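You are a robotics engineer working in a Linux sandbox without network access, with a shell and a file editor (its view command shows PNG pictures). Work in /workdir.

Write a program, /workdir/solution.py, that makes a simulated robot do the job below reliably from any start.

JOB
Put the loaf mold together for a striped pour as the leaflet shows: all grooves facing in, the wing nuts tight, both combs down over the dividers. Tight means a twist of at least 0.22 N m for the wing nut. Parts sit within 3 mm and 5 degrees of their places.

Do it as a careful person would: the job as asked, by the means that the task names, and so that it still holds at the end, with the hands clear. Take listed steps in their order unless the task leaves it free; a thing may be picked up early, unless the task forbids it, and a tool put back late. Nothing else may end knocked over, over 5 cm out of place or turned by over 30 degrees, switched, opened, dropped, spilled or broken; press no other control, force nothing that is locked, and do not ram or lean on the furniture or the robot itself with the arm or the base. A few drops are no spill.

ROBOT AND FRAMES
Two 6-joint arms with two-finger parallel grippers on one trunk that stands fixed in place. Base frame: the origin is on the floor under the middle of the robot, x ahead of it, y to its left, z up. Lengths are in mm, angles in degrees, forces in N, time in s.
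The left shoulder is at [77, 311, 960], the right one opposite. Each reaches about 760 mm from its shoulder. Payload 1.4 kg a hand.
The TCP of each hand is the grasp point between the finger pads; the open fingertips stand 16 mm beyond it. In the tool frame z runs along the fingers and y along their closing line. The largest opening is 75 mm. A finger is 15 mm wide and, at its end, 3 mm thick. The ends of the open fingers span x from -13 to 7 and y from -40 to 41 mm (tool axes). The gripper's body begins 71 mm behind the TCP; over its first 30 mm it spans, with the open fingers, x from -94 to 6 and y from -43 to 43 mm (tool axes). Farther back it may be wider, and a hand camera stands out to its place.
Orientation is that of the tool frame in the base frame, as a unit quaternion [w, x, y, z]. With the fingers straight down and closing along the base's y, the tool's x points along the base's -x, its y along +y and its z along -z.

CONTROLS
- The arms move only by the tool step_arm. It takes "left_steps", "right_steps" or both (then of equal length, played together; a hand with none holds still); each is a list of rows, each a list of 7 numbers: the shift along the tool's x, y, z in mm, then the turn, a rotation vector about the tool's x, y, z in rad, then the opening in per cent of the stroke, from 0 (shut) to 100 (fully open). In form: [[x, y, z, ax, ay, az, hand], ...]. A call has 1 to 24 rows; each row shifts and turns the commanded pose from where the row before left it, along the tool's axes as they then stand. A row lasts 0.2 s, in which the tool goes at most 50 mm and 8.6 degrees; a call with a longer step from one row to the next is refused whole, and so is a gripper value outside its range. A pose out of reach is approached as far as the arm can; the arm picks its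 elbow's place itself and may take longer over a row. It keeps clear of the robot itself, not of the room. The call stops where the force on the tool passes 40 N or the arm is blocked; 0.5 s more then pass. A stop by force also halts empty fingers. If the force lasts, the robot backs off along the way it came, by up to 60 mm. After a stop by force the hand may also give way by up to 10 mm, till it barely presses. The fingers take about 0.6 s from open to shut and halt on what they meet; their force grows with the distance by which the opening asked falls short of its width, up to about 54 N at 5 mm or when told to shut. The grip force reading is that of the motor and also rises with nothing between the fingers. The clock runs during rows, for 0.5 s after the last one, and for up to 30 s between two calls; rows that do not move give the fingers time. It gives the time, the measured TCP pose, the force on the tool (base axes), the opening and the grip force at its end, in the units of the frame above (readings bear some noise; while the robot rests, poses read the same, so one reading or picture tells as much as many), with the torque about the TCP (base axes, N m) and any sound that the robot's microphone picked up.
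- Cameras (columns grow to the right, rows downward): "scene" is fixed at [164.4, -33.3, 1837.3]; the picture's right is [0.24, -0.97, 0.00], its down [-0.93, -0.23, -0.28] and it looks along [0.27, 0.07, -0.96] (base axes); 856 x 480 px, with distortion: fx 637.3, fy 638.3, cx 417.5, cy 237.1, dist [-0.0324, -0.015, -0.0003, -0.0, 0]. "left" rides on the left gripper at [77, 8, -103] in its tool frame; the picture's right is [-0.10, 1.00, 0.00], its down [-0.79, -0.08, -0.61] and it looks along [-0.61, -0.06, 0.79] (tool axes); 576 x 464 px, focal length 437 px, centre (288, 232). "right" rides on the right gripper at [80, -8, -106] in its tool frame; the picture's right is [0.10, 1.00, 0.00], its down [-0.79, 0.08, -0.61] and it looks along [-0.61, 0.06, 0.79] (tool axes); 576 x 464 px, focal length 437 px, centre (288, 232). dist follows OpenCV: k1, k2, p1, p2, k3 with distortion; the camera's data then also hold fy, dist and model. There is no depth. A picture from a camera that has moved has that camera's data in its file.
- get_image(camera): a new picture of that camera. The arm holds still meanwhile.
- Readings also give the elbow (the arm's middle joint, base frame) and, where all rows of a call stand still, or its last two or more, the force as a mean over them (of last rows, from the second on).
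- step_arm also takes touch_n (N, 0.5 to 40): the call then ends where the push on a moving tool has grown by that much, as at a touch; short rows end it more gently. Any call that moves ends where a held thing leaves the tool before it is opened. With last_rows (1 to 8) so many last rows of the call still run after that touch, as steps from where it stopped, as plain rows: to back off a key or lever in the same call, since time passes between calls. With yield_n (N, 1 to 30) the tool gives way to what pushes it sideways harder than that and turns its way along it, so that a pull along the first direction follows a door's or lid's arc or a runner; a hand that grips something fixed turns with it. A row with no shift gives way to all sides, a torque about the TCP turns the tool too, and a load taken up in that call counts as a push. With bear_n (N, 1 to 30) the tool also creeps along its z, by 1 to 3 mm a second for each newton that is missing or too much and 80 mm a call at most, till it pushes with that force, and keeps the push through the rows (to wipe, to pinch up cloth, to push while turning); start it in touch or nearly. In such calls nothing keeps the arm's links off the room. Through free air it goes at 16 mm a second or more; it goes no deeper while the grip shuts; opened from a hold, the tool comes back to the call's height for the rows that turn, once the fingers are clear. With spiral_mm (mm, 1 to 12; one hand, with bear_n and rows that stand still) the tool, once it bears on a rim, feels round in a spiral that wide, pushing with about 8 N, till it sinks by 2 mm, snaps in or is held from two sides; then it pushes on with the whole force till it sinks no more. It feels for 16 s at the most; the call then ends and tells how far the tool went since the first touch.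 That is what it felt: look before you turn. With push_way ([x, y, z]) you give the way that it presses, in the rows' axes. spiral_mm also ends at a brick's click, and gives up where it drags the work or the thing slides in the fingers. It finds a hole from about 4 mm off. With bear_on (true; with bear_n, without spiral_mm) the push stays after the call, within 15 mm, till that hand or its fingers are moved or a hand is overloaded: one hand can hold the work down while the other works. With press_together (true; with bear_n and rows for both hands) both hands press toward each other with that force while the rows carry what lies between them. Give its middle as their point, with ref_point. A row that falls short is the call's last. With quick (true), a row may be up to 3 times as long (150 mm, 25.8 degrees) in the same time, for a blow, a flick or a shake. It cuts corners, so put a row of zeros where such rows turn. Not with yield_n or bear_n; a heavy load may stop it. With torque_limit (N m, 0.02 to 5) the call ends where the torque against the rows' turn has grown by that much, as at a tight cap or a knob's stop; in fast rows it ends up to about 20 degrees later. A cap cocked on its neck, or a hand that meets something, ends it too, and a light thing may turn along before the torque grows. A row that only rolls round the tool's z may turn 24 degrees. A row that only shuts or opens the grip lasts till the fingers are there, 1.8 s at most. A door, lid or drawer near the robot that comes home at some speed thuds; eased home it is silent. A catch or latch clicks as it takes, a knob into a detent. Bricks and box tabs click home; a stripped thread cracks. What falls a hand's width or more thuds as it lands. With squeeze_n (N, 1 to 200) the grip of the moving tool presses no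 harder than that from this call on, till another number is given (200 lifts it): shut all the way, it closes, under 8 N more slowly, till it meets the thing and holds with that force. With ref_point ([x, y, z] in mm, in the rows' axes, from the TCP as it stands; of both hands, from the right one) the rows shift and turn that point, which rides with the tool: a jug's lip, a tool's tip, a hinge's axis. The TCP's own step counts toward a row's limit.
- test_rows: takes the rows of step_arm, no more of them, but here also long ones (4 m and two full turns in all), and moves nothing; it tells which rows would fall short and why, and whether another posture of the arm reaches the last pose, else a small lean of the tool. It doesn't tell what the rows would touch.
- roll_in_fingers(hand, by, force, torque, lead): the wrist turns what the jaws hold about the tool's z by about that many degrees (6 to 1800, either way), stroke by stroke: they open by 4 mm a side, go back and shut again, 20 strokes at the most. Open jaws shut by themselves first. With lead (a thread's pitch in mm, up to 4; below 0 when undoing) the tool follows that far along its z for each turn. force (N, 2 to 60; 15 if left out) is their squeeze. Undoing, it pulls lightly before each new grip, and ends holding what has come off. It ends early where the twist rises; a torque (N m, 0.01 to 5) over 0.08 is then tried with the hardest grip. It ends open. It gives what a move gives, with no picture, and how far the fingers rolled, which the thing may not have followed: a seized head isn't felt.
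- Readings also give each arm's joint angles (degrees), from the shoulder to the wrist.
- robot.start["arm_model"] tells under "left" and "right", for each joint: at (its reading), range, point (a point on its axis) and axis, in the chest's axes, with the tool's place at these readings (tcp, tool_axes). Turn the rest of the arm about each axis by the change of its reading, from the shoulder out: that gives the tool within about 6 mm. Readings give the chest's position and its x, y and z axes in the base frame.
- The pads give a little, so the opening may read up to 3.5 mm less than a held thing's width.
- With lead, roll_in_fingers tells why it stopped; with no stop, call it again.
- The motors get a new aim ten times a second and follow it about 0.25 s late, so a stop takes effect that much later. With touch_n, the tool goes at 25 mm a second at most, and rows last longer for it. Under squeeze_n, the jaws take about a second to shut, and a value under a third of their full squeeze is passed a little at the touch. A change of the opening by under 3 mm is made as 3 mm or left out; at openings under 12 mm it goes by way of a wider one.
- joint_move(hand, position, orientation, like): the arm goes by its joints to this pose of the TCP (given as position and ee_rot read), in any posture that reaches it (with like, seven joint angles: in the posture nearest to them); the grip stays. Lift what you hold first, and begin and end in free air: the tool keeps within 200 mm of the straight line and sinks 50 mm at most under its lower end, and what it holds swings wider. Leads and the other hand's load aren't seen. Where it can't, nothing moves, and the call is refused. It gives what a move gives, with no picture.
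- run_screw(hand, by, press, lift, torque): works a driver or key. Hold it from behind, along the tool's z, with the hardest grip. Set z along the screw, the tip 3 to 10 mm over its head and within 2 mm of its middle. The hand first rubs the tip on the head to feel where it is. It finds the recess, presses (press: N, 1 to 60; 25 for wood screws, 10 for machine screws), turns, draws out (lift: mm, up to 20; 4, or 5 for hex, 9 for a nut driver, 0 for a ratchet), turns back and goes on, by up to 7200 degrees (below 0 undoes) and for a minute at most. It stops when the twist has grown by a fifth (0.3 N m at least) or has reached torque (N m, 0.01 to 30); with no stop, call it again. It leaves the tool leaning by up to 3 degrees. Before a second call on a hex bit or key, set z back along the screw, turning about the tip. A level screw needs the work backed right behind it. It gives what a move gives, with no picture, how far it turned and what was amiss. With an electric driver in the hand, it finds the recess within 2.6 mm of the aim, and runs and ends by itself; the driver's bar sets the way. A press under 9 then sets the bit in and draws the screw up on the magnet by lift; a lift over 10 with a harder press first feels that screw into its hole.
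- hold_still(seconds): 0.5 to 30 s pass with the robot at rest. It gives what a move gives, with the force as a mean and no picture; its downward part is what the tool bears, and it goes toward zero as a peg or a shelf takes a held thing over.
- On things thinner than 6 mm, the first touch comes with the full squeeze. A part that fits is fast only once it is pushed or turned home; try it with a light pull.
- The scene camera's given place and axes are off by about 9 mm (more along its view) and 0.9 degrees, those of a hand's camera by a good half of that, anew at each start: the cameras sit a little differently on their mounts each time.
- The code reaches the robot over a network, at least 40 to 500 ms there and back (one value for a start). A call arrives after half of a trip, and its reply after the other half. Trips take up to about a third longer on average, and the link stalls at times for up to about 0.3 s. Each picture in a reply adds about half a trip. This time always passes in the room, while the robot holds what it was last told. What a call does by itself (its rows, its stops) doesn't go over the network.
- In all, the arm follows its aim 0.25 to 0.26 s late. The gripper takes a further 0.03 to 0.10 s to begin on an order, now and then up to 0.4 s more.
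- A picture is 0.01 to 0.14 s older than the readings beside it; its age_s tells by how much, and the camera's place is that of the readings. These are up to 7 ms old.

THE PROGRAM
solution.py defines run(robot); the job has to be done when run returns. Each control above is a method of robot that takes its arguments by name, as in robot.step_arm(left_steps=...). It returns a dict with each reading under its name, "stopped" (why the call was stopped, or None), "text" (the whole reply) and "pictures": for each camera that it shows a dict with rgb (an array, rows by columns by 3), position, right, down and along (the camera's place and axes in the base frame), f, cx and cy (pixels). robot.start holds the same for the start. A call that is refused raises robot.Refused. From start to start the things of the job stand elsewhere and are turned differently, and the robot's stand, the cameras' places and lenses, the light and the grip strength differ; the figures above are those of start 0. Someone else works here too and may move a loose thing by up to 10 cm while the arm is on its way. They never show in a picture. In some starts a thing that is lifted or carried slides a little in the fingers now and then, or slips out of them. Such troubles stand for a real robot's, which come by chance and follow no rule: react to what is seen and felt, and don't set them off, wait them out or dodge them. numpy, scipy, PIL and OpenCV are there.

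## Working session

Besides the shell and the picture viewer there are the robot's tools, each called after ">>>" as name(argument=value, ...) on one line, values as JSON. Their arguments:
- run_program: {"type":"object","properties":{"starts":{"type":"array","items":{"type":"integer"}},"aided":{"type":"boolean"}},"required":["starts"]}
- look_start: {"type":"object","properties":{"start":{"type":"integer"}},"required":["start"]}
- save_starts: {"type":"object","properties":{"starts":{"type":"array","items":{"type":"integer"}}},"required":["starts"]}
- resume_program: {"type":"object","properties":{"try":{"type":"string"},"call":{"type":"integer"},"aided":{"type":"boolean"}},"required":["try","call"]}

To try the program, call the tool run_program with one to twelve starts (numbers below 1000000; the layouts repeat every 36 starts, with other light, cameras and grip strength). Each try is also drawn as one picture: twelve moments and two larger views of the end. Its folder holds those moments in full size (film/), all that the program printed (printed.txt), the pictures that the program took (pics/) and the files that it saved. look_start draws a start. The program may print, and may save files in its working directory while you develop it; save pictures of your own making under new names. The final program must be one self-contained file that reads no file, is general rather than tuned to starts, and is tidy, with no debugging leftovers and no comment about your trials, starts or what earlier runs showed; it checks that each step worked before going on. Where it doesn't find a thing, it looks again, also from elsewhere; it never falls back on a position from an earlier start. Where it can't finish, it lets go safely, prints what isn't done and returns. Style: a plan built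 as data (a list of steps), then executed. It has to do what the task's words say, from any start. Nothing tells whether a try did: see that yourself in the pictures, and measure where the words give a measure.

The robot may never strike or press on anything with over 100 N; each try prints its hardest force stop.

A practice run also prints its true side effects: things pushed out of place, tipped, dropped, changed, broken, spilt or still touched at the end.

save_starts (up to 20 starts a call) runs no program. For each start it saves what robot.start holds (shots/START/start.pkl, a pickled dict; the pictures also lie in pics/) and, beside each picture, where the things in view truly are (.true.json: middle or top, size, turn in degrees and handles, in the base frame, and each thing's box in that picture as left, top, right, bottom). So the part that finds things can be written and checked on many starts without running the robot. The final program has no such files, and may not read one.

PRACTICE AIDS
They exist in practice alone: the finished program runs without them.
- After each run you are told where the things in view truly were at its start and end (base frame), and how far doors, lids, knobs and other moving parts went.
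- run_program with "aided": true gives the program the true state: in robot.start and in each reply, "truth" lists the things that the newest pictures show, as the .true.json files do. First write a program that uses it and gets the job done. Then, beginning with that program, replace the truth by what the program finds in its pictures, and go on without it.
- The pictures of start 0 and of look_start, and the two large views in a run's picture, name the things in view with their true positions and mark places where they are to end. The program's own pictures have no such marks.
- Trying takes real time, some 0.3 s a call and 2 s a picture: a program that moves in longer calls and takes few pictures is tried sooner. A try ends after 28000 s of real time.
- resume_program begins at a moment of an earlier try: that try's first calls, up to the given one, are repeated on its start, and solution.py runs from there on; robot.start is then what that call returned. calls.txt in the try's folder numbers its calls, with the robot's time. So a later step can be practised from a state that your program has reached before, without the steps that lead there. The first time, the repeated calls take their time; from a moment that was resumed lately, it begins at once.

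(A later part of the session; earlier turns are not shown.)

>>> run_program(starts=[253,256,222,224,227,247,228,230,232,234,237,244])

```text
start 253: the program ran to its end; ended at 1250 s after 647 calls; force stops 0; side effects: none; picture: runs/041_start253/film.png
truly, at the start (base frame, mm): mold base middle [458.0, -57.0, 789.0], turned -85.0 degrees; long wall middle [451.0, 415.0, 780.0], turned 51.0 degrees; grooved end plate middle [496.0, 195.0, 783.0], turned -90.0 degrees; long wall middle [431.0, 268.0, 783.0], turned 0.0 degrees; grooved end plate middle [366.0, 195.0, 783.0], turned -90.0 degrees; divider middle [465.0, -269.0, 790.0], turned 0.0 degrees; divider middle [465.0, -309.0, 790.0], turned 0.0 degrees; divider middle [465.0, -349.0, 790.0], turned 0.0 degrees; spacer comb middle [480.0, -406.0, 767.0], turned -90.0 degrees; spacer comb middle [480.0, -451.0, 767.0], turned -90.0 degrees; wing nut middle [421.0, -237.0, 747.0], turned -103.0 degrees; wing nut middle [362.0, -494.0, 747.0], turned 170.0 degrees; wing nut middle [324.0, -156.0, 747.0], turned 45.0 degrees; wing nut middle [265.0, -442.0, 747.0], turned 136.0 degrees; mold divider board middle [440.0, -366.0, 754.0], turned -90.0 degrees; mold wall board middle [431.0, 240.0, 750.0], turned -90.0 degrees
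truly, at the end (base frame, mm): mold base middle [458.0, -57.0, 789.0], turned -85.0 degrees; long wall middle [451.0, 415.0, 780.0], turned 51.0 degrees; long wall middle [431.0, 268.0, 783.0], turned 0.0 degrees; grooved end plate middle [366.0, 195.0, 783.0], turned -90.0 degrees; divider middle [465.0, -269.0, 790.0], turned 0.0 degrees; divider middle [465.0, -309.0, 790.0], turned 0.0 degrees; divider middle [465.0, -349.0, 790.0], turned 0.0 degrees; spacer comb middle [480.0, -406.0, 767.0], turned -90.0 degrees; spacer comb middle [480.0, -451.0, 767.0], turned -90.0 degrees; wing nut middle [379.0, -544.0, 747.0], turned -35.0 degrees; wing nut middle [330.0, -387.0, 757.0], turned -163.0 degrees; wing nut middle [330.0, -437.0, 757.0], turned 162.0 degrees; mold divider board middle [440.0, -366.0, 754.0], turned -90.0 degrees; mold wall board middle [431.0, 240.0, 750.0], turned -90.0 degrees
STOPPED at stand up the wing nuts lost sight of a nut

start 256: the program ran to its end; ended at 2623 s after 1328 calls; force stops 0; side effects: none; picture: runs/041_start256/film.png
truly, at the start (base frame, mm): mold base middle [502.0, 29.0, 789.0], turned 17.0 degrees; long wall middle [503.0, 548.0, 751.0], turned -168.0 degrees; grooved end plate middle [591.0, 324.0, 783.0], turned -87.0 degrees; long wall middle [523.0, 394.0, 783.0], turned 3.0 degrees; grooved end plate middle [461.0, 318.0, 783.0], turned -87.0 degrees; divider middle [560.0, -164.0, 790.0], turned 0.0 degrees; divider middle [560.0, -204.0, 790.0], turned 0.0 degrees; divider middle [560.0, -244.0, 790.0], turned 0.0 degrees; spacer comb middle [574.0, -300.0, 767.0], turned -90.0 degrees; spacer comb middle [574.0, -345.0, 767.0], turned -90.0 degrees; wing nut middle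 [621.0, -388.0, 750.0], turned -93.0 degrees; wing nut middle [457.0, -294.0, 755.0], turned 142.0 degrees; wing nut middle [378.0, -184.0, 747.0], turned -155.0 degrees; wing nut middle [471.0, -392.0, 747.0], turned 150.0 degrees; mold wall board middle [524.0, 366.0, 750.0], turned -87.0 degrees; mold divider board middle [535.0, -260.0, 754.0], turned -90.0 degrees
truly, at the end (base frame, mm): mold base middle [392.0, 28.0, 789.0], turned 82.0 degrees; long wall middle [332.0, 37.0, 796.0], turned 82.0 degrees; grooved end plate middle [408.0, 134.0, 796.0], turned 81.0 degrees; long wall middle [453.0, 19.0, 796.0], turned -98.0 degrees; grooved end plate middle [377.0, -78.0, 796.0], turned -99.0 degrees; divider middle [368.0, 32.0, 803.0], turned 82.0 degrees; divider middle [418.0, 24.0, 803.0], turned 82.0 degrees; divider middle [393.0, 28.0, 803.0], turned 82.0 degrees; spacer comb middle [388.0, -5.0, 842.0], turned -98.0 degrees; spacer comb middle [398.0, 60.0, 842.0], turned -99.0 degrees; wing nut middle [464.0, 96.0, 840.0], turned 104.0 degrees; wing nut middle [343.0, 114.0, 840.0], turned 108.0 degrees; wing nut middle [320.0, -41.0, 840.0], turned -42.0 degrees; wing nut middle [441.0, -58.0, 840.0], turned -27.0 degrees; mold wall board middle [524.0, 366.0, 750.0], turned -87.0 degrees; mold divider board middle [535.0, -260.0, 754.0], turned -90.0 degrees

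start 222: the program ran to its end; ended at 2668 s after 1473 calls; force stops 0; side effects: none; picture: runs/041_start222/film.png
truly, at the start (base frame, mm): mold base middle [434.0, 97.0, 789.0], turned -15.0 degrees; long wall middle [385.0, 650.0, 775.0], turned -30.0 degrees; grooved end plate middle [494.0, 383.0, 783.0], turned -91.0 degrees; long wall middle [431.0, 458.0, 783.0], turned -1.0 degrees; grooved end plate middle [365.0, 386.0, 783.0], turned -91.0 degrees; divider middle [456.0, -63.0, 790.0], turned 0.0 degrees; divider middle [456.0, -103.0, 790.0], turned 0.0 degrees; divider middle [456.0, -143.0, 790.0], turned 0.0 degrees; spacer comb middle [471.0, -200.0, 767.0], turned -90.0 degrees; spacer comb middle [471.0, -245.0, 767.0], turned -90.0 degrees; wing nut middle [274.0, 267.0, 747.0], turned -12.0 degrees; wing nut middle [272.0, -76.0, 746.0], turned 158.0 degrees; wing nut middle [366.0, -349.0, 747.0], turned -144.0 degrees; wing nut middle [523.0, -320.0, 747.0], turned 158.0 degrees; mold divider board middle [431.0, -160.0, 754.0], turned -90.0 degrees; mold wall board middle [431.0, 430.0, 750.0], turned -91.0 degrees
truly, at the end (base frame, mm): mold base middle [382.0, 161.0, 789.0], turned -13.0 degrees; long wall middle [369.0, 102.0, 796.0], turned 167.0 degrees; grooved end plate middle [279.0, 186.0, 796.0], turned 167.0 degrees; long wall middle [396.0, 221.0, 796.0], turned -13.0 degrees; grooved end plate middle [487.0, 136.0, 796.0], turned -13.0 degrees; divider middle [383.0, 161.0, 803.0], turned -13.0 degrees; divider middle [389.0, 185.0, 803.0], turned -13.0 degrees; divider middle [377.0, 137.0, 803.0], turned -13.0 degrees; spacer comb middle [351.0, 170.0, 842.0], turned -13.0 degrees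; spacer comb middle [414.0, 154.0, 842.0], turned -13.0 degrees; wing nut middle [472.0, 203.0, 840.0], turned 130.0 degrees; wing nut middle [292.0, 120.0, 840.0], turned 44.0 degrees; wing nut middle [444.0, 84.0, 840.0], turned -115.0 degrees; wing nut middle [320.0, 238.0, 840.0], turned 41.0 degrees; mold wall board middle [430.0, 429.0, 750.0], turned -91.0 degrees; mold divider board middle [431.0, -160.0, 754.0], turned -90.0 degrees

start 224: the program ran to its end; ended at 2728 s after 1366 calls; force stops 0; side effects: none; picture: runs/041_start224/film.png
truly, at the start (base frame, mm): mold base middle [439.0, 12.0, 789.0], turned -83.0 degrees; long wall middle [384.0, 439.0, 780.0], turned -164.0 degrees; grooved end plate middle [449.0, 256.0, 783.0], turned -87.0 degrees; long wall middle [381.0, 326.0, 783.0], turned 3.0 degrees; grooved end plate middle [320.0, 250.0, 783.0], turned -87.0 degrees; divider middle [420.0, -210.0, 790.0], turned 0.0 degrees; divider middle [420.0, -250.0, 790.0], turned 0.0 degrees; divider middle [420.0, -290.0, 790.0], turned 0.0 degrees; spacer comb middle [435.0, -347.0, 767.0], turned -90.0 degrees; spacer comb middle [434.0, -392.0, 767.0], turned -90.0 degrees; wing nut middle [272.0, -79.0, 747.0], turned 137.0 degrees; wing nut middle [205.0, -440.0, 747.0], turned -155.0 degrees; wing nut middle [215.0, -221.0, 747.0], turned 67.0 degrees; wing nut middle [309.0, -484.0, 747.0], turned 174.0 degrees; mold divider board middle [395.0, -307.0, 754.0], turned -90.0 degrees; mold wall board middle [382.0, 298.0, 750.0], turned -87.0 degrees
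truly, at the end (base frame, mm): mold base middle [356.0, -5.0, 789.0], turned -86.0 degrees; long wall middle [296.0, -11.0, 796.0], turned 94.0 degrees; grooved end plate middle [365.0, -112.0, 796.0], turned -85.0 degrees; long wall middle [417.0, 0.0, 796.0], turned -85.0 degrees; grooved end plate middle [349.0, 102.0, 796.0], turned 95.0 degrees; divider middle [332.0, -7.0, 803.0], turned 94.0 degrees; divider middle [383.0, -3.0, 803.0], turned 94.0 degrees; divider middle [357.0, -5.0, 803.0], turned 94.0 degrees; spacer comb middle [360.0, -39.0, 842.0], turned -85.0 degrees; spacer comb middle [355.0, 27.0, 842.0], turned -86.0 degrees; wing nut middle [423.0, -79.0, 840.0], turned 147.0 degrees; wing nut middle [412.0, 77.0, 840.0], turned 133.0 degrees; wing nut middle [290.0, 68.0, 840.0], turned 151.0 degrees; wing nut middle [301.0, -88.0, 840.0], turned -31.0 degrees; mold wall board middle [382.0, 298.0, 750.0], turned -87.0 degrees; mold divider board middle [395.0, -307.0, 754.0], turned -90.0 degrees

start 227: the program ran to its end; ended at 2650 s after 1480 calls; force stops 0; side effects: none; picture: runs/041_start227/film.png
truly, at the start (base frame, mm): mold base middle [560.0, 113.0, 789.0], turned -90.0 degrees; long wall middle [515.0, 584.0, 780.0], turned 29.0 degrees; grooved end plate middle [592.0, 398.0, 783.0], turned -82.0 degrees; long wall middle [480.0, 443.0, 783.0], turned -6.0 degrees; grooved end plate middle [463.0, 379.0, 783.0], turned -82.0 degrees; divider middle [556.0, -113.0, 790.0], turned 0.0 degrees; divider middle [556.0, -153.0, 790.0], turned 0.0 degrees; divider middle [556.0, -193.0, 790.0], turned 0.0 degrees; spacer comb middle [571.0, -250.0, 767.0], turned -90.0 degrees; spacer comb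 middle [571.0, -295.0, 767.0], turned -90.0 degrees; wing nut middle [357.0, -344.0, 747.0], turned 51.0 degrees; wing nut middle [410.0, 67.0, 747.0], turned -104.0 degrees; wing nut middle [556.0, -363.0, 747.0], turned 77.0 degrees; mold wall board middle [521.0, 433.0, 750.0], turned -82.0 degrees; mold divider board middle [531.0, -210.0, 754.0], turned -90.0 degrees
truly, at the end (base frame, mm): mold base middle [403.0, 141.0, 789.0], turned -91.0 degrees; long wall middle [343.0, 142.0, 796.0], turned 89.0 degrees; grooved end plate middle [405.0, 248.0, 796.0], turned 89.0 degrees; long wall middle [465.0, 140.0, 796.0], turned -91.0 degrees; grooved end plate middle [402.0, 34.0, 796.0], turned -91.0 degrees; divider middle [379.0, 142.0, 803.0], turned 89.0 degrees; divider middle [428.0, 141.0, 803.0], turned 89.0 degrees; divider middle [403.0, 142.0, 803.0], turned 89.0 degrees; spacer comb middle [403.0, 174.0, 842.0], turned -91.0 degrees; spacer comb middle [403.0, 108.0, 842.0], turned -91.0 degrees; wing nut middle [343.0, 220.0, 840.0], turned 116.0 degrees; wing nut middle [465.0, 218.0, 840.0], turned -34.0 degrees; wing nut middle [463.0, 62.0, 840.0], turned 135.0 degrees; wing nut middle [341.0, 64.0, 840.0], turned -51.0 degrees; mold wall board middle [521.0, 433.0, 750.0], turned -82.0 degrees; mold divider board middle [531.0, -210.0, 754.0], turned -90.0 degrees

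start 247: the program ran to its end; ended at 2482 s after 1442 calls; force stops 0; side effects: none; picture: runs/041_start247/film.png
truly, at the start (base frame, mm): mold base middle [470.0, 86.0, 789.0], turned -80.0 degrees; long wall middle [486.0, 558.0, 775.0], turned 164.0 degrees; grooved end plate middle [547.0, 335.0, 783.0], turned -87.0 degrees; long wall middle [489.0, 377.0, 783.0], turned 178.0 degrees; grooved end plate middle [417.0, 329.0, 783.0], turned -87.0 degrees; divider middle [506.0, -113.0, 790.0], turned 0.0 degrees; divider middle [506.0, -153.0, 790.0], turned 0.0 degrees; divider middle [506.0, -193.0, 790.0], turned 0.0 degrees; spacer comb middle [521.0, -250.0, 767.0], turned -90.0 degrees; spacer comb middle [521.0, -295.0, 767.0], turned -90.0 degrees; wing nut middle [319.0, 55.0, 747.0], turned 57.0 degrees; wing nut middle [396.0, -355.0, 747.0], turned 126.0 degrees; wing nut middle [322.0, -275.0, 746.0], turned -170.0 degrees; wing nut middle [318.0, -183.0, 747.0], turned -100.0 degrees; mold divider board middle [481.0, -210.0, 754.0], turned -90.0 degrees; mold wall board middle [480.0, 377.0, 750.0], turned -87.0 degrees
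truly, at the end (base frame, mm): mold base middle [357.0, 93.0, 789.0], turned -93.0 degrees; long wall middle [296.0, 96.0, 796.0], turned 87.0 degrees; grooved end plate middle [363.0, 200.0, 796.0], turned 87.0 degrees; long wall middle [418.0, 90.0, 796.0], turned -93.0 degrees; grooved end plate middle [352.0, -14.0, 796.0], turned -93.0 degrees; divider middle [332.0, 94.0, 803.0], turned 87.0 degrees; divider middle [382.0, 93.0, 803.0], turned 87.0 degrees; divider middle [357.0, 94.0, 803.0], turned 87.0 degrees; spacer comb middle [360.0, 126.0, 842.0], turned -93.0 degrees; spacer comb middle [356.0, 60.0, 842.0], turned -93.0 degrees; wing nut middle [300.0, 174.0, 840.0], turned -36.0 degrees; wing nut middle [422.0, 168.0, 840.0], turned -75.0 degrees; wing nut middle [415.0, 12.0, 840.0], turned 25.0 degrees; wing nut middle [293.0, 18.0, 840.0], turned 128.0 degrees; mold wall board middle [480.0, 377.0, 750.0], turned -87.0 degrees; mold divider board middle [481.0, -210.0, 754.0], turned -90.0 degrees

start 228: the program ran to its end; ended at 2269 s after 1426 calls; force stops 0; side effects: none; picture: runs/041_start228/film.png
truly, at the start (base frame, mm): mold base middle [474.0, 24.0, 789.0], turned -97.0 degrees; long wall middle [407.0, 530.0, 780.0], turned -164.0 degrees; grooved end plate middle [491.0, 336.0, 783.0], turned -90.0 degrees; long wall middle [427.0, 409.0, 783.0], turned 0.0 degrees; grooved end plate middle [361.0, 337.0, 783.0], turned -90.0 degrees; divider middle [456.0, -163.0, 790.0], turned 0.0 degrees; divider middle [456.0, -203.0, 790.0], turned 0.0 degrees; divider middle [456.0, -243.0, 790.0], turned 0.0 degrees; spacer comb middle [471.0, -300.0, 767.0], turned -90.0 degrees; spacer comb middle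 [471.0, -345.0, 767.0], turned -90.0 degrees; wing nut middle [273.0, -50.0, 747.0], turned -40.0 degrees; wing nut middle [330.0, 23.0, 747.0], turned -128.0 degrees; wing nut middle [391.0, -400.0, 747.0], turned 117.0 degrees; wing nut middle [257.0, -172.0, 747.0], turned -100.0 degrees; mold wall board middle [427.0, 381.0, 750.0], turned -90.0 degrees; mold divider board middle [431.0, -260.0, 754.0], turned -90.0 degrees
truly, at the end (base frame, mm): mold base middle [376.0, 40.0, 789.0], turned -97.0 degrees; long wall middle [316.0, 48.0, 796.0], turned 82.0 degrees; grooved end plate middle [391.0, 146.0, 796.0], turned 82.0 degrees; long wall middle [437.0, 31.0, 796.0], turned -98.0 degrees; grooved end plate middle [363.0, -67.0, 796.0], turned -98.0 degrees; divider middle [352.0, 43.0, 803.0], turned 82.0 degrees; divider middle [402.0, 37.0, 803.0], turned 82.0 degrees; divider middle [377.0, 40.0, 803.0], turned 83.0 degrees; spacer comb middle [373.0, 7.0, 842.0], turned -98.0 degrees; spacer comb middle [380.0, 72.0, 842.0], turned -97.0 degrees; wing nut middle [447.0, 109.0, 840.0], turned -25.0 degrees; wing nut middle [306.0, -30.0, 840.0], turned 136.0 degrees; wing nut middle [326.0, 125.0, 840.0], turned -176.0 degrees; wing nut middle [427.0, -45.0, 840.0], turned 155.0 degrees; mold wall board middle [427.0, 381.0, 750.0], turned -90.0 degrees; mold divider board middle [431.0, -260.0, 754.0], turned -90.0 degrees

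start 230: the program ran to its end; ended at 2456 s after 1350 calls; force stops 0; side effects: none; picture: runs/041_start230/film.png
truly, at the start (base frame, mm): mold base middle [570.0, -5.0, 789.0], turned -76.0 degrees; long wall middle [484.0, 442.0, 775.0], turned 5.0 degrees; grooved end plate middle [596.0, 245.0, 783.0], turned -90.0 degrees; long wall middle [540.0, 293.0, 783.0], turned 173.0 degrees; grooved end plate middle [466.0, 245.0, 783.0], turned -90.0 degrees; divider middle [556.0, -213.0, 790.0], turned 0.0 degrees; divider middle [556.0, -253.0, 790.0], turned 0.0 degrees; divider middle [556.0, -293.0, 790.0], turned 0.0 degrees; spacer comb middle [571.0, -350.0, 767.0], turned -90.0 degrees; spacer comb middle [571.0, -395.0, 767.0], turned -90.0 degrees; wing nut middle [428.0, 85.0, 747.0], turned 81.0 degrees; wing nut middle [373.0, -20.0, 747.0], turned 167.0 degrees; wing nut middle [565.0, -463.0, 747.0], turned -91.0 degrees; wing nut middle [448.0, -417.0, 755.0], turned -70.0 degrees; mold divider board middle [531.0, -310.0, 754.0], turned -90.0 degrees; mold wall board middle [531.0, 290.0, 750.0], turned -90.0 degrees
truly, at the end (base frame, mm): mold base middle [392.0, -27.0, 789.0], turned -89.0 degrees; long wall middle [454.0, -27.0, 796.0], turned -89.0 degrees; grooved end plate middle [391.0, 80.0, 796.0], turned 90.0 degrees; long wall middle [331.0, -28.0, 796.0], turned 91.0 degrees; grooved end plate middle [395.0, -135.0, 796.0], turned -90.0 degrees; divider middle [368.0, -27.0, 803.0], turned 91.0 degrees; divider middle [417.0, -27.0, 803.0], turned 91.0 degrees; divider middle [393.0, -26.0, 803.0], turned 91.0 degrees; spacer comb middle [394.0, -60.0, 842.0], turned -89.0 degrees; spacer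 comb middle [392.0, 6.0, 842.0], turned -90.0 degrees; wing nut middle [332.0, -106.0, 840.0], turned 159.0 degrees; wing nut middle [330.0, 50.0, 840.0], turned 149.0 degrees; wing nut middle [454.0, -104.0, 840.0], turned 161.0 degrees; mold wall board middle [531.0, 290.0, 750.0], turned -90.0 degrees; mold divider board middle [531.0, -310.0, 754.0], turned -90.0 degrees

start 232: the program ran to its end; ended at 2570 s after 1329 calls; force stops 0; side effects: none; picture: runs/041_start232/film.png
truly, at the start (base frame, mm): mold base middle [400.0, 50.0, 789.0], turned -80.0 degrees; long wall middle [363.0, 263.0, 783.0], turned 5.0 degrees; grooved end plate middle [497.0, 310.0, 783.0], turned -85.0 degrees; long wall middle [394.0, 378.0, 783.0], turned 13.0 degrees; grooved end plate middle [367.0, 299.0, 783.0], turned -85.0 degrees; divider middle [431.0, -164.0, 790.0], turned -1.0 degrees; divider middle [430.0, -204.0, 790.0], turned -1.0 degrees; divider middle [429.0, -244.0, 790.0], turned -1.0 degrees; spacer comb middle [443.0, -301.0, 767.0], turned -91.0 degrees; spacer comb middle [442.0, -346.0, 767.0], turned -91.0 degrees; wing nut middle [316.0, -289.0, 755.0], turned -42.0 degrees; wing nut middle [373.0, -426.0, 747.0], turned -151.0 degrees; wing nut middle [270.0, -420.0, 747.0], turned 42.0 degrees; wing nut middle [516.0, -428.0, 747.0], turned 12.0 degrees; mold divider board middle [404.0, -260.0, 754.0], turned -91.0 degrees; mold wall board middle [428.0, 349.0, 750.0], turned -85.0 degrees
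truly, at the end (base frame, mm): mold base middle [350.0, 34.0, 789.0], turned -92.0 degrees; long wall middle [290.0, 37.0, 796.0], turned 88.0 degrees; grooved end plate middle [354.0, 142.0, 796.0], turned 88.0 degrees; long wall middle [411.0, 32.0, 796.0], turned -92.0 degrees; grooved end plate middle [347.0, -73.0, 796.0], turned -92.0 degrees; divider middle [326.0, 35.0, 803.0], turned 88.0 degrees; divider middle [376.0, 33.0, 803.0], turned 88.0 degrees; divider middle [351.0, 34.0, 803.0], turned 88.0 degrees; spacer comb middle [350.0, 2.0, 842.0], turned -92.0 degrees; spacer comb middle [353.0, 67.0, 842.0], turned -92.0 degrees; wing nut middle [414.0, 110.0, 840.0], turned 129.0 degrees; wing nut middle [293.0, 114.0, 840.0], turned 142.0 degrees; wing nut middle [408.0, -46.0, 840.0], turned 142.0 degrees; wing nut middle [286.0, -41.0, 840.0], turned 140.0 degrees; mold divider board middle [404.0, -260.0, 754.0], turned -91.0 degrees; mold wall board middle [428.0, 349.0, 750.0], turned -85.0 degrees

start 234: the program ran to its end; ended at 2940 s after 1461 calls; force stops 0; side effects: none; picture: runs/041_start234/film.png
truly, at the start (base frame, mm): mold base middle [521.0, -70.0, 789.0], turned -97.0 degrees; long wall middle [519.0, 411.0, 775.0], turned 179.0 degrees; grooved end plate middle [546.0, 195.0, 783.0], turned -90.0 degrees; long wall middle [475.0, 261.0, 783.0], turned -9.0 degrees; grooved end plate middle [416.0, 195.0, 783.0], turned -90.0 degrees; divider middle [490.0, -264.0, 790.0], turned 3.0 degrees; divider middle [493.0, -303.0, 790.0], turned 3.0 degrees; divider middle [495.0, -343.0, 790.0], turned 3.0 degrees; spacer comb middle [513.0, -399.0, 767.0], turned -87.0 degrees; spacer comb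 middle [515.0, -444.0, 767.0], turned -87.0 degrees; wing nut middle [335.0, -366.0, 755.0], turned -22.0 degrees; wing nut middle [404.0, -497.0, 747.0], turned -12.0 degrees; wing nut middle [327.0, -480.0, 747.0], turned 96.0 degrees; wing nut middle [334.0, -182.0, 747.0], turned 137.0 degrees; mold divider board middle [471.0, -361.0, 754.0], turned -87.0 degrees; mold wall board middle [481.0, 240.0, 750.0], turned -90.0 degrees
truly, at the end (base frame, mm): mold base middle [361.0, -38.0, 789.0], turned -89.0 degrees; long wall middle [300.0, -39.0, 796.0], turned 91.0 degrees; grooved end plate middle [359.0, 69.0, 796.0], turned 91.0 degrees; long wall middle [423.0, -38.0, 796.0], turned -89.0 degrees; grooved end plate middle [365.0, -146.0, 796.0], turned -90.0 degrees; divider middle [387.0, -37.0, 803.0], turned 91.0 degrees; divider middle [362.0, -37.0, 803.0], turned 91.0 degrees; divider middle [337.0, -38.0, 803.0], turned 91.0 degrees; spacer comb middle [364.0, -71.0, 842.0], turned -89.0 degrees; spacer comb middle [361.0, -5.0, 842.0], turned -89.0 degrees; wing nut middle [421.0, 41.0, 840.0], turned 132.0 degrees; wing nut middle [302.0, -118.0, 840.0], turned 144.0 degrees; wing nut middle [299.0, 38.0, 840.0], turned -48.0 degrees; wing nut middle [424.0, -115.0, 840.0], turned -32.0 degrees; mold divider board middle [473.0, -361.0, 754.0], turned -87.0 degrees; mold wall board middle [481.0, 240.0, 750.0], turned -90.0 degrees

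start 237: the program ran to its end; ended at 2266 s after 1303 calls; force stops 0; side effects: none; picture: runs/041_start237/film.png
truly, at the start (base frame, mm): mold base middle [528.0, 80.0, 789.0], turned 30.0 degrees; long wall middle [570.0, 537.0, 781.0], turned 23.0 degrees; grooved end plate middle [591.0, 341.0, 783.0], turned -94.0 degrees; long wall middle [532.0, 418.0, 783.0], turned -4.0 degrees; grooved end plate middle [461.0, 350.0, 783.0], turned -94.0 degrees; divider middle [563.0, -110.0, 790.0], turned 1.0 degrees; divider middle [564.0, -150.0, 790.0], turned 1.0 degrees; divider middle [565.0, -190.0, 790.0], turned 1.0 degrees; spacer comb middle [581.0, -247.0, 767.0], turned -89.0 degrees; spacer comb middle [582.0, -292.0, 767.0], turned -89.0 degrees; wing nut middle [357.0, -110.0, 747.0], turned -152.0 degrees; wing nut middle [388.0, -178.0, 747.0], turned -58.0 degrees; wing nut middle [495.0, -374.0, 747.0], turned -159.0 degrees; wing nut middle [366.0, -340.0, 747.0], turned 172.0 degrees; mold divider board middle [540.0, -208.0, 754.0], turned -89.0 degrees; mold wall board middle [530.0, 391.0, 750.0], turned -94.0 degrees
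truly, at the end (base frame, mm): mold base middle [392.0, 119.0, 789.0], turned 88.0 degrees; long wall middle [332.0, 122.0, 796.0], turned 88.0 degrees; grooved end plate middle [397.0, 227.0, 796.0], turned 88.0 degrees; long wall middle [453.0, 117.0, 796.0], turned -92.0 degrees; grooved end plate middle [388.0, 13.0, 796.0], turned -93.0 degrees; divider middle [368.0, 121.0, 803.0], turned 88.0 degrees; divider middle [418.0, 118.0, 803.0], turned 88.0 degrees; divider middle [393.0, 119.0, 803.0], turned 88.0 degrees; spacer comb middle [395.0, 152.0, 842.0], turned 88.0 degrees; spacer comb middle [392.0, 86.0, 842.0], turned -92.0 degrees; wing nut middle [456.0, 194.0, 840.0], turned -8.0 degrees; wing nut middle [328.0, 44.0, 840.0], turned 142.0 degrees; wing nut middle [450.0, 38.0, 840.0], turned 132.0 degrees; wing nut middle [335.0, 199.0, 840.0], turned 128.0 degrees; mold wall board middle [530.0, 391.0, 750.0], turned -94.0 degrees; mold divider board middle [539.0, -208.0, 754.0], turned -89.0 degrees

start 244: the program ran to its end; ended at 2155 s after 1211 calls; force stops 0; side effects: none; picture: runs/041_start244/film.png
truly, at the start (base frame, mm): mold base middle [482.0, 30.0, 789.0], turned -6.0 degrees; long wall middle [547.0, 393.0, 783.0], turned -170.0 degrees; grooved end plate middle [544.0, 231.0, 783.0], turned -93.0 degrees; long wall middle [427.0, 302.0, 783.0], turned 163.0 degrees; grooved end plate middle [414.0, 238.0, 783.0], turned -93.0 degrees; divider middle [506.0, -213.0, 790.0], turned 0.0 degrees; divider middle [506.0, -253.0, 790.0], turned 0.0 degrees; divider middle [506.0, -293.0, 790.0], turned 0.0 degrees; spacer comb middle [521.0, -350.0, 767.0], turned -90.0 degrees; spacer comb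 middle [521.0, -395.0, 767.0], turned -90.0 degrees; wing nut middle [302.0, 83.0, 747.0], turned 22.0 degrees; wing nut middle [431.0, -462.0, 747.0], turned -12.0 degrees; wing nut middle [556.0, -466.0, 747.0], turned -135.0 degrees; wing nut middle [295.0, -92.0, 747.0], turned -100.0 degrees; mold wall board middle [481.0, 279.0, 750.0], turned -93.0 degrees; mold divider board middle [481.0, -310.0, 754.0], turned -90.0 degrees
truly, at the end (base frame, mm): mold base middle [372.0, -29.0, 789.0], turned -83.0 degrees; long wall middle [434.0, -23.0, 796.0], turned -83.0 degrees; grooved end plate middle [386.0, -136.0, 796.0], turned -83.0 degrees; long wall middle [312.0, -37.0, 796.0], turned 97.0 degrees; grooved end plate middle [360.0, 76.0, 796.0], turned 97.0 degrees; divider middle [398.0, -26.0, 803.0], turned 97.0 degrees; divider middle [348.0, -33.0, 803.0], turned 97.0 degrees; divider middle [373.0, -30.0, 803.0], turned 97.0 degrees; spacer comb middle [369.0, 4.0, 842.0], turned -83.0 degrees; spacer comb middle [377.0, -62.0, 842.0], turned -83.0 degrees; wing nut middle [442.0, -100.0, 840.0], turned 151.0 degrees; wing nut middle [424.0, 55.0, 840.0], turned 167.0 degrees; wing nut middle [303.0, 41.0, 840.0], turned 155.0 degrees; wing nut middle [321.0, -114.0, 840.0], turned 156.0 degrees; mold wall board middle [481.0, 279.0, 750.0], turned -93.0 degrees; mold divider board middle [481.0, -310.0, 754.0], turned -90.0 degrees
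```

```bash
cd /workdir; tools/m 41_253 0 700 | grep -vE "examine|cover" | cut -c1-160 | head -150
```

```text
[0] STEP 0 find the parts cpu 0
[1] found base [446.5 -68.82 789. ] 93 1.0 0.9 202 13
[18] found divider [ 447.66 -272.63 791.37] 180 1.0 0.99 111 7
[21] found plate [483.1 195.13 780.2 ] 179 1.0 0.9 53 0
[21] found nut [ 307.71 -157.93 749.21] 44 -0.06 1.0 44 1
[28] found comb [ 461.61 -453.06 769.37] 180 1.0 0.95 93 2
[28] found comb [ 462.04 -408.93 768.42] 180 1.0 1.0 81 8
[28] found board [ 421.84 -366.95 744.07] -1 1.0 0.99 140 10
[31] dropped comb [ 461.56 -408.3 767.38]
[31] found divider [ 447.24 -349.61 790.87] 179 1.0 0.9 144 14
[31] found divider [ 448.07 -310.35 790.89] 0 1.0 0.98 136 3
[31] found comb [ 462.62 -408.11 766.19] 0 1.0 0.98 62 11
[31] found nut [ 405.81 -236.95 748.33] 79 -0.11 0.94 41 3
[36] found plate [350.18 195.81 784.2 ] 180 1.0 0.98 92 2
[36] found wall [415.74 268.84 784.08] 0 1.0 0.93 278 2
[36] found board [415.24 241.51 744.05] 180 1.0 0.92 102 9
[38] found wall [434.6 416.48 781.59] 52 1.0 0.99 182 4
[45] found nut [ 342.1 -496.04 747.05] 167 -0.0 0.87 33 3
[48] found nut [ 245.51 -442.71 746.8 ] 135 -0.06 0.93 39 2
[53] REPORT [off 15] table 212.5,-687.5
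[53] STEP 1 stand up the wing nuts cpu 43
[53] TAKE nut right [ 307.61 -155.93 749.03] lean 20 [ 0.01 -1. 0.03] 35.0
[61] at grip [ 0.45 0.51 0.27 -0.03 0.02 0.21]
[63] shut p[ 308.7 -162.8 757.6] F[-0.8 -1.7 4. ] gap 33.8 g 15.6 
[64] lifted p[ 308.7 -163.1 802.5] F[ 0.6 0.2 -0.4] gap 33.8 g 15.9 
[65] in hand [-0.11 0.13 -0.72 0.14 1.38 2.71]
[65] PUT nut [ 312.93 -436.04 748. ]
[71] down [-0.9 0.42 -0.58 0.04 -0.03 0. ] p[ 312.9 -436.8 770. ] F[0.4 0.9 1.6] gap 33.1 g 15.3 
[75] TAKE nut right [ 405.09 -237.8 747.42] lean 11 [0.28 0.95 0.09] 34.0
[82] TROUBLE lost sight of a nut
[82] RECOVER lost sight of a nut ['nut']
[91] found nut [ 405.1 -237.98 746.92] 77 -0.15 1.0 46 4
[93] TAKE nut right [ 342.36 -495.39 747.3 ] lean 0 [-0.29 -0.96 0.01] 11.5
[101] at grip [-0.67 -0.3 -1.32 -0.07 0.15 0.12]
[103] shut p[ 343. -499.5 763.2] F[-0.5 0.4 1.9] gap 8.4 g 35.1 
[104] lifted p[ 343.8 -498.6 807.2] F[-0.4 0. -1. ] gap 8.4 g 34.8 
[105] in hand [ 1.2 -0.12 1.2 -1.74 -0.59 -1.29]
[105] PUT nut [ 357.98 -460.92 755.65]
[110] down [ 0.36 -0.47 0.35 -0.16 -0.14 -0.19] p[ 352.1 -462. 771.6] F[ 0.4 -0.4 1.3] gap 8.4 g 34.9 
[114] TAKE nut right [ 349.27 -455.22 755.41] lean 24 [-0.28 -0.96 -0.01] 35.0
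[122] at grip [ 1.22 -0.29 0.03 -0.04 0.44 0.01]
[124] shut p[ 343.1 -453.9 764.8] F[-1.2 0.3 4.3] gap 33.8 g 15.8 
[125] lifted p[ 342.2 -454.1 809.3] F[ 0. -0.2 -0.5] gap 33.8 g 15.3 
[126] in hand [-0.03 -0.12 -0.48 -0.9 -1.44 0.68]
[126] PUT nut [ 311.35 -387.57 748. ]
[131] down [-0.86 -0.65 -0.05 -0.14 -0.08 -0. ] p[ 308.9 -387.3 770.2] F[-1.5 0.7 1.7] gap 33.4 g 15.7 
[135] TAKE nut right [ 246.05 -442.57 748.02] lean 21 [ 0.04 -1. 0.07] 11.5
[143] at grip [ 0.89 -0.02 0.85 -0.15 0.37 -0.13]
[145] shut p[ 245.6 -447.9 764.4] F[-0.1 1.4 0.4] gap 8.7 g 15.3 
[146] lifted p[ 247.6 -448.8 809. ] F[ 0.3 -0.7 -0.7] gap 8.7 g 15.7 
[147] in hand [-1.53 0.14 0.79 -3.41 0.18 -0.08]
[147] PUT nut [ 265.8 -219.51 747.65]
[152] down [-1.95 -1.04 0.76 -0.16 0.25 -0.2 ] p[ 269.1 -213.8 764.1] F[-0.4 0.4 0.6] gap 8.7 g 15.4 
[156] TAKE nut right [ 266.92 -209.21 747.07] lean 20 [-0.27 -0.96 -0.02] 35.0
[164] at grip [ 1.13 0.39 -2.77 0.27 0.93 -0.32]
[166] shut p[ 262.4 -203.3 758. ] F[-0.6 2.4 5.4] gap 33.8 g 14.6 
[167] lifted p[ 263.8 -202.4 802.6] F[-0.6 0.9 -0.2] gap 33.4 g 16.3 
[168] in hand [-1.67 -3.86 0.36 0.83 4.5 -2.17]
[168] PUT nut [470.1 140.99 748. ]
[173] down [-0.95 -0.1 1.92 0.02 0.47 -0.07] p[469.1 139.1 774.2] F[-0.5 -0.1 0.9] gap 33.4 g 15.8 
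[177] TAKE nut right [ 405.02 -237.95 747.28] lean 13 [0.28 0.94 0.18] 34.0
[183] TROUBLE lost sight of a nut
[183] RECOVER lost sight of a nut ['nut']
[189] found nut [ 403.07 -239.16 758.44] 73 -0.29 0.89 34 7
[191] TAKE nut right [ 405.2 -237.23 749.53] lean 21 [0.33 0.92 0.2 ] 11.5
[199] at grip [-0.48 -1. -0.5 0.37 -0.1 0.01]
[201] shut p[ 413.6 -237.2 765.3] F[0.9 0.4 1.7] gap 8.4 g 35.4 
[202] lifted p[ 414.7 -238.3 810.5] F[ 1.1 -0.2 -0.9] gap 8.4 g 34.9 
[203] in hand [ -0.04 0.87 4.23 29.02 -11.13 -0.56]
[203] PUT nut [ 348.31 -411.1 755.1 ]
[209] down [ 0.85 -0.49 -0.12 -0.06 -0.07 -0.04] p[ 348.7 -415.1 774.6] F[ 0.3 -0.6 1.8] gap 8.4 g 35.7 
[213] TAKE nut right [ 355.31 -401.67 758.15] lean 7 [ 0.26 0.92 -0.31] 11.5
[216] follow nut 0.5 False
[216] follow nut 0.58 False
[218] follow nut 0.51 False
[218] follow nut 0.0 False
[219] TROUBLE lost sight of a nut
[219] RECOVER lost sight of a nut ['nut']
[229] found nut [ 361.89 -401.88 750.31] 124 -0.5 0.85 40 7
[231] TAKE nut right [ 360.36 -399.96 755.15] lean 17 [-0.03 -0.86 0.5 ] 11.5
[241] at grip [-1.11 0.51 -0.16 -0.18 -0.2 0.15]
[243] shut p[ 355.5 -402.3 774.1] F[-0.2 -0.3 0.5] gap 8.4 g 35.0 
[244] lifted p[ 356.2 -402.9 819.4] F[ 0. -0.3 -1.1] gap 8.4 g 35.1 
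[245] in hand [ 2.27 -0.66 3.05 -39.2 4.92 -0.81]
[245] PUT nut [ 294.85 -333.91 755.54]
[250] down [-0.34 1.12 -0.87 0.14 -0.07 -0.02] p[ 294.9 -334.4 773.9] F[-2.3 1.1 4.8] gap 8.4 g 35.7 
[254] TAKE nut right [ 303.87 -333.34 754.63] lean 10 [ 0.34 -0.94 0.03] 11.5
[263] at grip [-0.21 -0.35 0.26 0.19 -0.3 0.1 ]
[265] shut p[ 298.2 -332.1 771.9] F[-1.4 -0.3 3. ] gap 8.7 g 28.8 
[266] lifted p[ 298.5 -331.2 818.5] F[-1.3 -0.6 -0.2] gap 8.7 g 28.7 
[267] in hand [ 0.05 -0.5 1.44 -8.65 -3.3 5.11]
[267] PUT nut [ 329.85 -516.2 747.65]
[272] down [ 1.79 -0.84 0.29 0.06 -0.14 0.18] p[ 324.8 -517.5 763. ] F[-0.1 0.2 0.4] gap 8.7 g 28.8 
[276] TAKE nut right [ 321.2 -518.24 747.03] lean 14 [-0.36 -0.93 0.05] 11.5
[288] at grip [-0.39 -1.13 -0.47 0.07 -0.2 0.07]
[290] shut p[ 324.5 -515.4 763.6] F[ 0.5 -0.4 0.7] gap 8.7 g 22.7 
[291] lifted p[ 325. -515.7 808.2] F[-0.4 -0.1 -0.3] gap 8.7 g 22.8 
[292] in hand [ 3.09 1.21 0.12 -4.16 1.37 1.74]
[292] PUT nut [ 421.03 -511.71 747.65]
[297] down [ 0.47 1.19 -0.76 0.04 0.22 0.31] p[ 419.9 -517.7 764.2] F[ 1.3 -1.7 1. ] gap 8.7 g 23.2 
[301] follow nut 0.86 [-4.16 -3.03 6.4 30.36 3.11 1.19]
[301] TAKE nut right [ 409.51 -519.87 739.88] lean 0 [-0.03 -0.86 0.5 ] 11.5
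[309] at grip [ 1.11 0.84 2.15 0.3 0.26 -0.03]
[311] shut p[ 410.1 -514.5 758. ] F[-0.8 -0.5 1.1] gap 14.1 g 15.0 
[312] lifted p[ 409.4 -513.5 801.7] F[ 1.5 -0.8 -1.1] gap 14.1 g 15.5 
[313] follow nut 0.63 False
[313] follow nut 0.89 [-1.52 2.97 -3.33 26.39 3.7 -4.84]
[313] in hand [ 1.88 3.58 -2.44 -3.92 3.64 -5.48]
[313] PUT nut [ 376.68 -515.4 751.07]
[318] down [-0.08 -0.94 0.24 0.26 -0.06 -0.06] p[ 376.7 -520.2 759.3] F[0.9 0.2 0.6] gap 14.1 g 14.8 
[322] TAKE nut right [ 377.85 -524.19 745.89] lean 7 [-0.04 -0.86 0.5 ] 11.5
[332] at grip [-0.19 0.94 -0.24 0.38 0.1 -0.23]
[334] shut p[ 376.4 -519.8 764.2] F[-0.7 -0.3 0.4] gap 8.4 g 36.4 
[335] lifted p[ 377.2 -519.1 809.2] F[-0.3 0.4 -0.9] gap 8.4 g 36.8 
[336] follow nut 0.96 [ 0.51 -2.9 -3.94 1.02 0.02 -11.2 ]
[336] in hand [ 0.41 -2.85 1.04 -29.21 -1.61 -10.72]
[336] PUT nut [ 339.99 -512.05 747.65]
[341] down [-0.74 -0.64 -0.29 0.17 -0.06 -0.16] p[ 333.6 -513.3 764.5] F[-0.7 0.6 0.8] gap 8.4 g 36.4 
[345] TAKE nut right [ 334.3 -520.55 746.92] lean 16 [ 0.28 -0.96 -0.01] 35.0
[355] at grip [ 0.44 1.3 -2.31 -0.39 -0.02 0.02]
[357] shut p[ 332.5 -529.4 757.4] F[ 0.1 -1. 3.2] gap 33.4 g 15.3 
[358] lifted p[ 332.5 -530.1 780. ] F[-1. 0.6 0.2] gap 0.0 g 40.8 stopped in row 3 (right hand): the held thing left the
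[358] TROUBLE lost sight of a nut
[358] RECOVER lost sight of a nut ['nut']
[366] found nut [ 339.62 -526.04 740.9 ] -27 0.05 0.92 30 3
[368] TAKE nut right [ 339.02 -523.77 747.25] lean 32 [ 0.27 -0.96 0.01] 35.0
[378] at grip [-0.16 -0.08 0.25 0.2 -0.12 -0.28]
[380] shut p[ 337.2 -532.3 756.8] F[-1.1 0.1 2.1] gap 33.8 g 14.2 
[381] lifted p[ 338.4 -532.7 803.5] F[ 1. -1.2 0.2] gap 19.4 g 0.1 stopped in row 6 (right hand): the held thing left th
[381] TROUBLE lost sight of a nut
[381] RECOVER lost sight of a nut ['nut']
[392] found nut [ 337.03 -528.28 740.41] -8 0.0 0.92 28 3
[394] TAKE nut right [ 333.02 -528.14 747.13] lean 7 [ 0.29 -0.96 0.04] 11.5
[406] at grip [-0.75 0.27 -1.1 0.18 -0.16 0.07]
[408] shut p[ 334. -523.2 764.4] F[ 0.8 -0.8 -0.1] gap 8.4 g 26.3 
[409] lifted p[ 335. -522.8 808.9] F[ 0.5 0.3 -0.5] gap 8.4 g 26.5 
[410] in hand [ 0.56 -0.71 0.38 -1.09 -0.77 7.28]
[410] PUT nut [ 412.88 -519.72 747.65]
[415] down [-0.04 -0.6 -0.44 -0. -0.13 -0.03] p[ 407.2 -521.6 765. ] F[-1.6 0.5 -0.3] gap 8.4 g 26.6 
[419] TAKE nut right [ 405.2 -533.21 740.37] lean 7 [ 0.04 -0.99 0.17] 11.5
[426] follow nut 0.6 False
[426] follow nut 0.65 [ 0.19 2.07 0.18 9.29 -1.61 -3.19]
[429] at grip [-0.37 -0.1 -0.27 0.05 0.01 0.16]
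[431] shut p[ 405. -532.2 759.8] F[-1.3 0.2 -0.5] gap 12.9 g 14.7 
[432] lifted p[ 405.7 -532.4 803.4] F[ 0. -0.1 -1.7] gap 12.9 g 15.3 
[433] in hand [ 0.41 1.47 2.68 -14.44 6.69 -1.89]
[433] PUT nut [ 457.23 -519.82 747.65]
[438] down [ 0.74 -0.77 1.27 -0.02 -0.12 -0.08] p[ 453. -522.8 761.5] F[-1.3 0.2 1. ] gap 12.9 g 14.7 
[442] TAKE nut right [ 448.83 -522.42 745.41] lean 14 [-0.33 -0.94 -0.04] 11.5
[450] at grip [ 1.22 0.5 -0.42 -0. 0.28 0.19]
```

```bash
cd /workdir; for s in 256 222 224 227 247 228 230 232 234 237 244; do echo "== $s"; grep -E "TROUBLE|ERRORS" runs/041_start$s/notes.txt | cut -c1-230 | sed 's/long wall/w/g; s/end plate/p/g; s/divider/d/g; s/spacer comb/c/g; s/comb/c/g'; grep -E "shaken" runs/041_start$s/notes.txt | awk '{printf "%s ", $3}'; echo; done
```

```text
== 256
[1322] ERRORS {'p 1': 1.1, 'w 2': 1.1, 'w 1': 0.7, 'p 2': 1.2, 'd 3': 1.0, 'd 1': 1.0, 'c 2': 1.1, 'c 1': 1.0, 'd 2': 1.0}
0.52 0.08 0.16 0.21 
== 222
[234] TROUBLE the hand is blocked at a nut
[958] TROUBLE lost sight of a nut
[1467] ERRORS {'d 1': 1.4, 'd 2': 1.4, 'p 1': 1.5, 'd 3': 1.3, 'c 2': 1.7, 'c 1': 1.0, 'w 2': 1.1, 'p 2': 1.2, 'w 1': 0.9}
-0.13 0.17 -0.06 0.17 6.09 -0.03 
== 224
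[1360] ERRORS {'c 1': 1.2, 'c 2': 0.9, 'd 1': 1.2, 'd 2': 1.1, 'd 3': 0.8, 'p 1': 1.0, 'w 1': 0.6, 'w 2': 0.7, 'p 2': 0.8}
0.12 -0.02 0.12 0.06 0.2 0.35 0.02 
== 227
[169] TROUBLE lost sight of a nut
[213] TROUBLE missed the grip on a nut
[228] TROUBLE lost sight of a nut
[249] TROUBLE missed the grip on a nut
[274] TROUBLE lost sight of a nut
[1474] ERRORS {'p 2': 1.1, 'p 1': 1.0, 'c 2': 1.4, 'c 1': 0.7, 'd 1': 1.3, 'd 3': 1.0, 'd 2': 0.4, 'w 1': 0.5, 'w 2': 0.6}
0.01 -0.0 0.3 -0.04 
== 247
[82] TROUBLE lost sight of a nut
[1017] TROUBLE lost sight of a nut
[1436] ERRORS {'d 3': 0.7, 'p 2': 0.9, 'p 1': 0.3, 'd 1': 1.3, 'd 2': 1.3, 'c 2': 1.1, 'c 1': 1.0, 'w 2': 1.1, 'w 1': 0.7}
3.94 -0.16 -0.07 0.02 0.1 
== 228
[576] TROUBLE lost sight of a nut
[743] TROUBLE lost sight of a nut
[1078] TROUBLE lost sight of a d
[1278] TROUBLE a d does not go in
[1420] ERRORS {'d 3': 1.0, 'p 2': 1.4, 'w 1': 1.2, 'p 1': 1.7, 'c 2': 1.3, 'c 1': 1.5, 'd 2': 1.0, 'w 2': 0.6, 'd 1': 1.3}
-0.16 -0.03 0.11 0.08 
== 230
[94] TROUBLE lost sight of a nut
[111] TROUBLE the hand is blocked at a nut
[232] TROUBLE lost sight of a wall
[1344] ERRORS {'p 1': 1.4, 'p 2': 0.7, 'w 2': 1.0, 'c 2': 0.9, 'd 3': 0.9, 'd 2': 0.8, 'd 1': 1.7, 'c 1': 1.2, 'w 1': 0.9}
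0.06 0.12 4.08 3.98 4.1 4.1 4.01 0.19 -0.03 
== 232
[117] TROUBLE the hand is blocked at a nut
[1323] ERRORS {'w 2': 0.8, 'd 3': 0.6, 'd 1': 0.8, 'c 2': 1.2, 'd 2': 0.6, 'c 1': 1.1, 'p 1': 0.6, 'w 1': 0.8, 'p 2': 1.0}
0.02 -0.06 0.02 6.95 0.04 
== 234
[107] TROUBLE the hand is blocked at a nut
[122] TROUBLE lost sight of a nut
[174] TROUBLE lost sight of a nut
[219] TROUBLE the hand is blocked at a nut
[993] TROUBLE lost sight of a nut
[1455] ERRORS {'p 2': 0.6, 'w 1': 1.2, 'w 2': 1.2, 'p 1': 1.1, 'd 3': 1.5, 'd 1': 1.9, 'd 2': 1.3, 'c 2': 1.2, 'c 1': 1.9}
0.1 -0.05 0.17 -0.13 
== 237
[1297] ERRORS {'d 1': 1.0, 'c 2': 1.6, 'c 1': 1.3, 'p 1': 0.6, 'p 2': 1.3, 'w 1': 0.9, 'w 2': 0.7, 'd 3': 1.3, 'd 2': 1.1}
0.05 8.13 -0.06 0.15 0.28 
== 244
[1205] ERRORS {'p 2': 1.6, 'p 1': 1.1, 'd 2': 1.4, 'd 1': 1.2, 'd 3': 1.0, 'c 1': 1.3, 'c 2': 1.0, 'w 1': 1.2, 'w 2': 1.0}
0.13 0.1 0.34 0.19 
```

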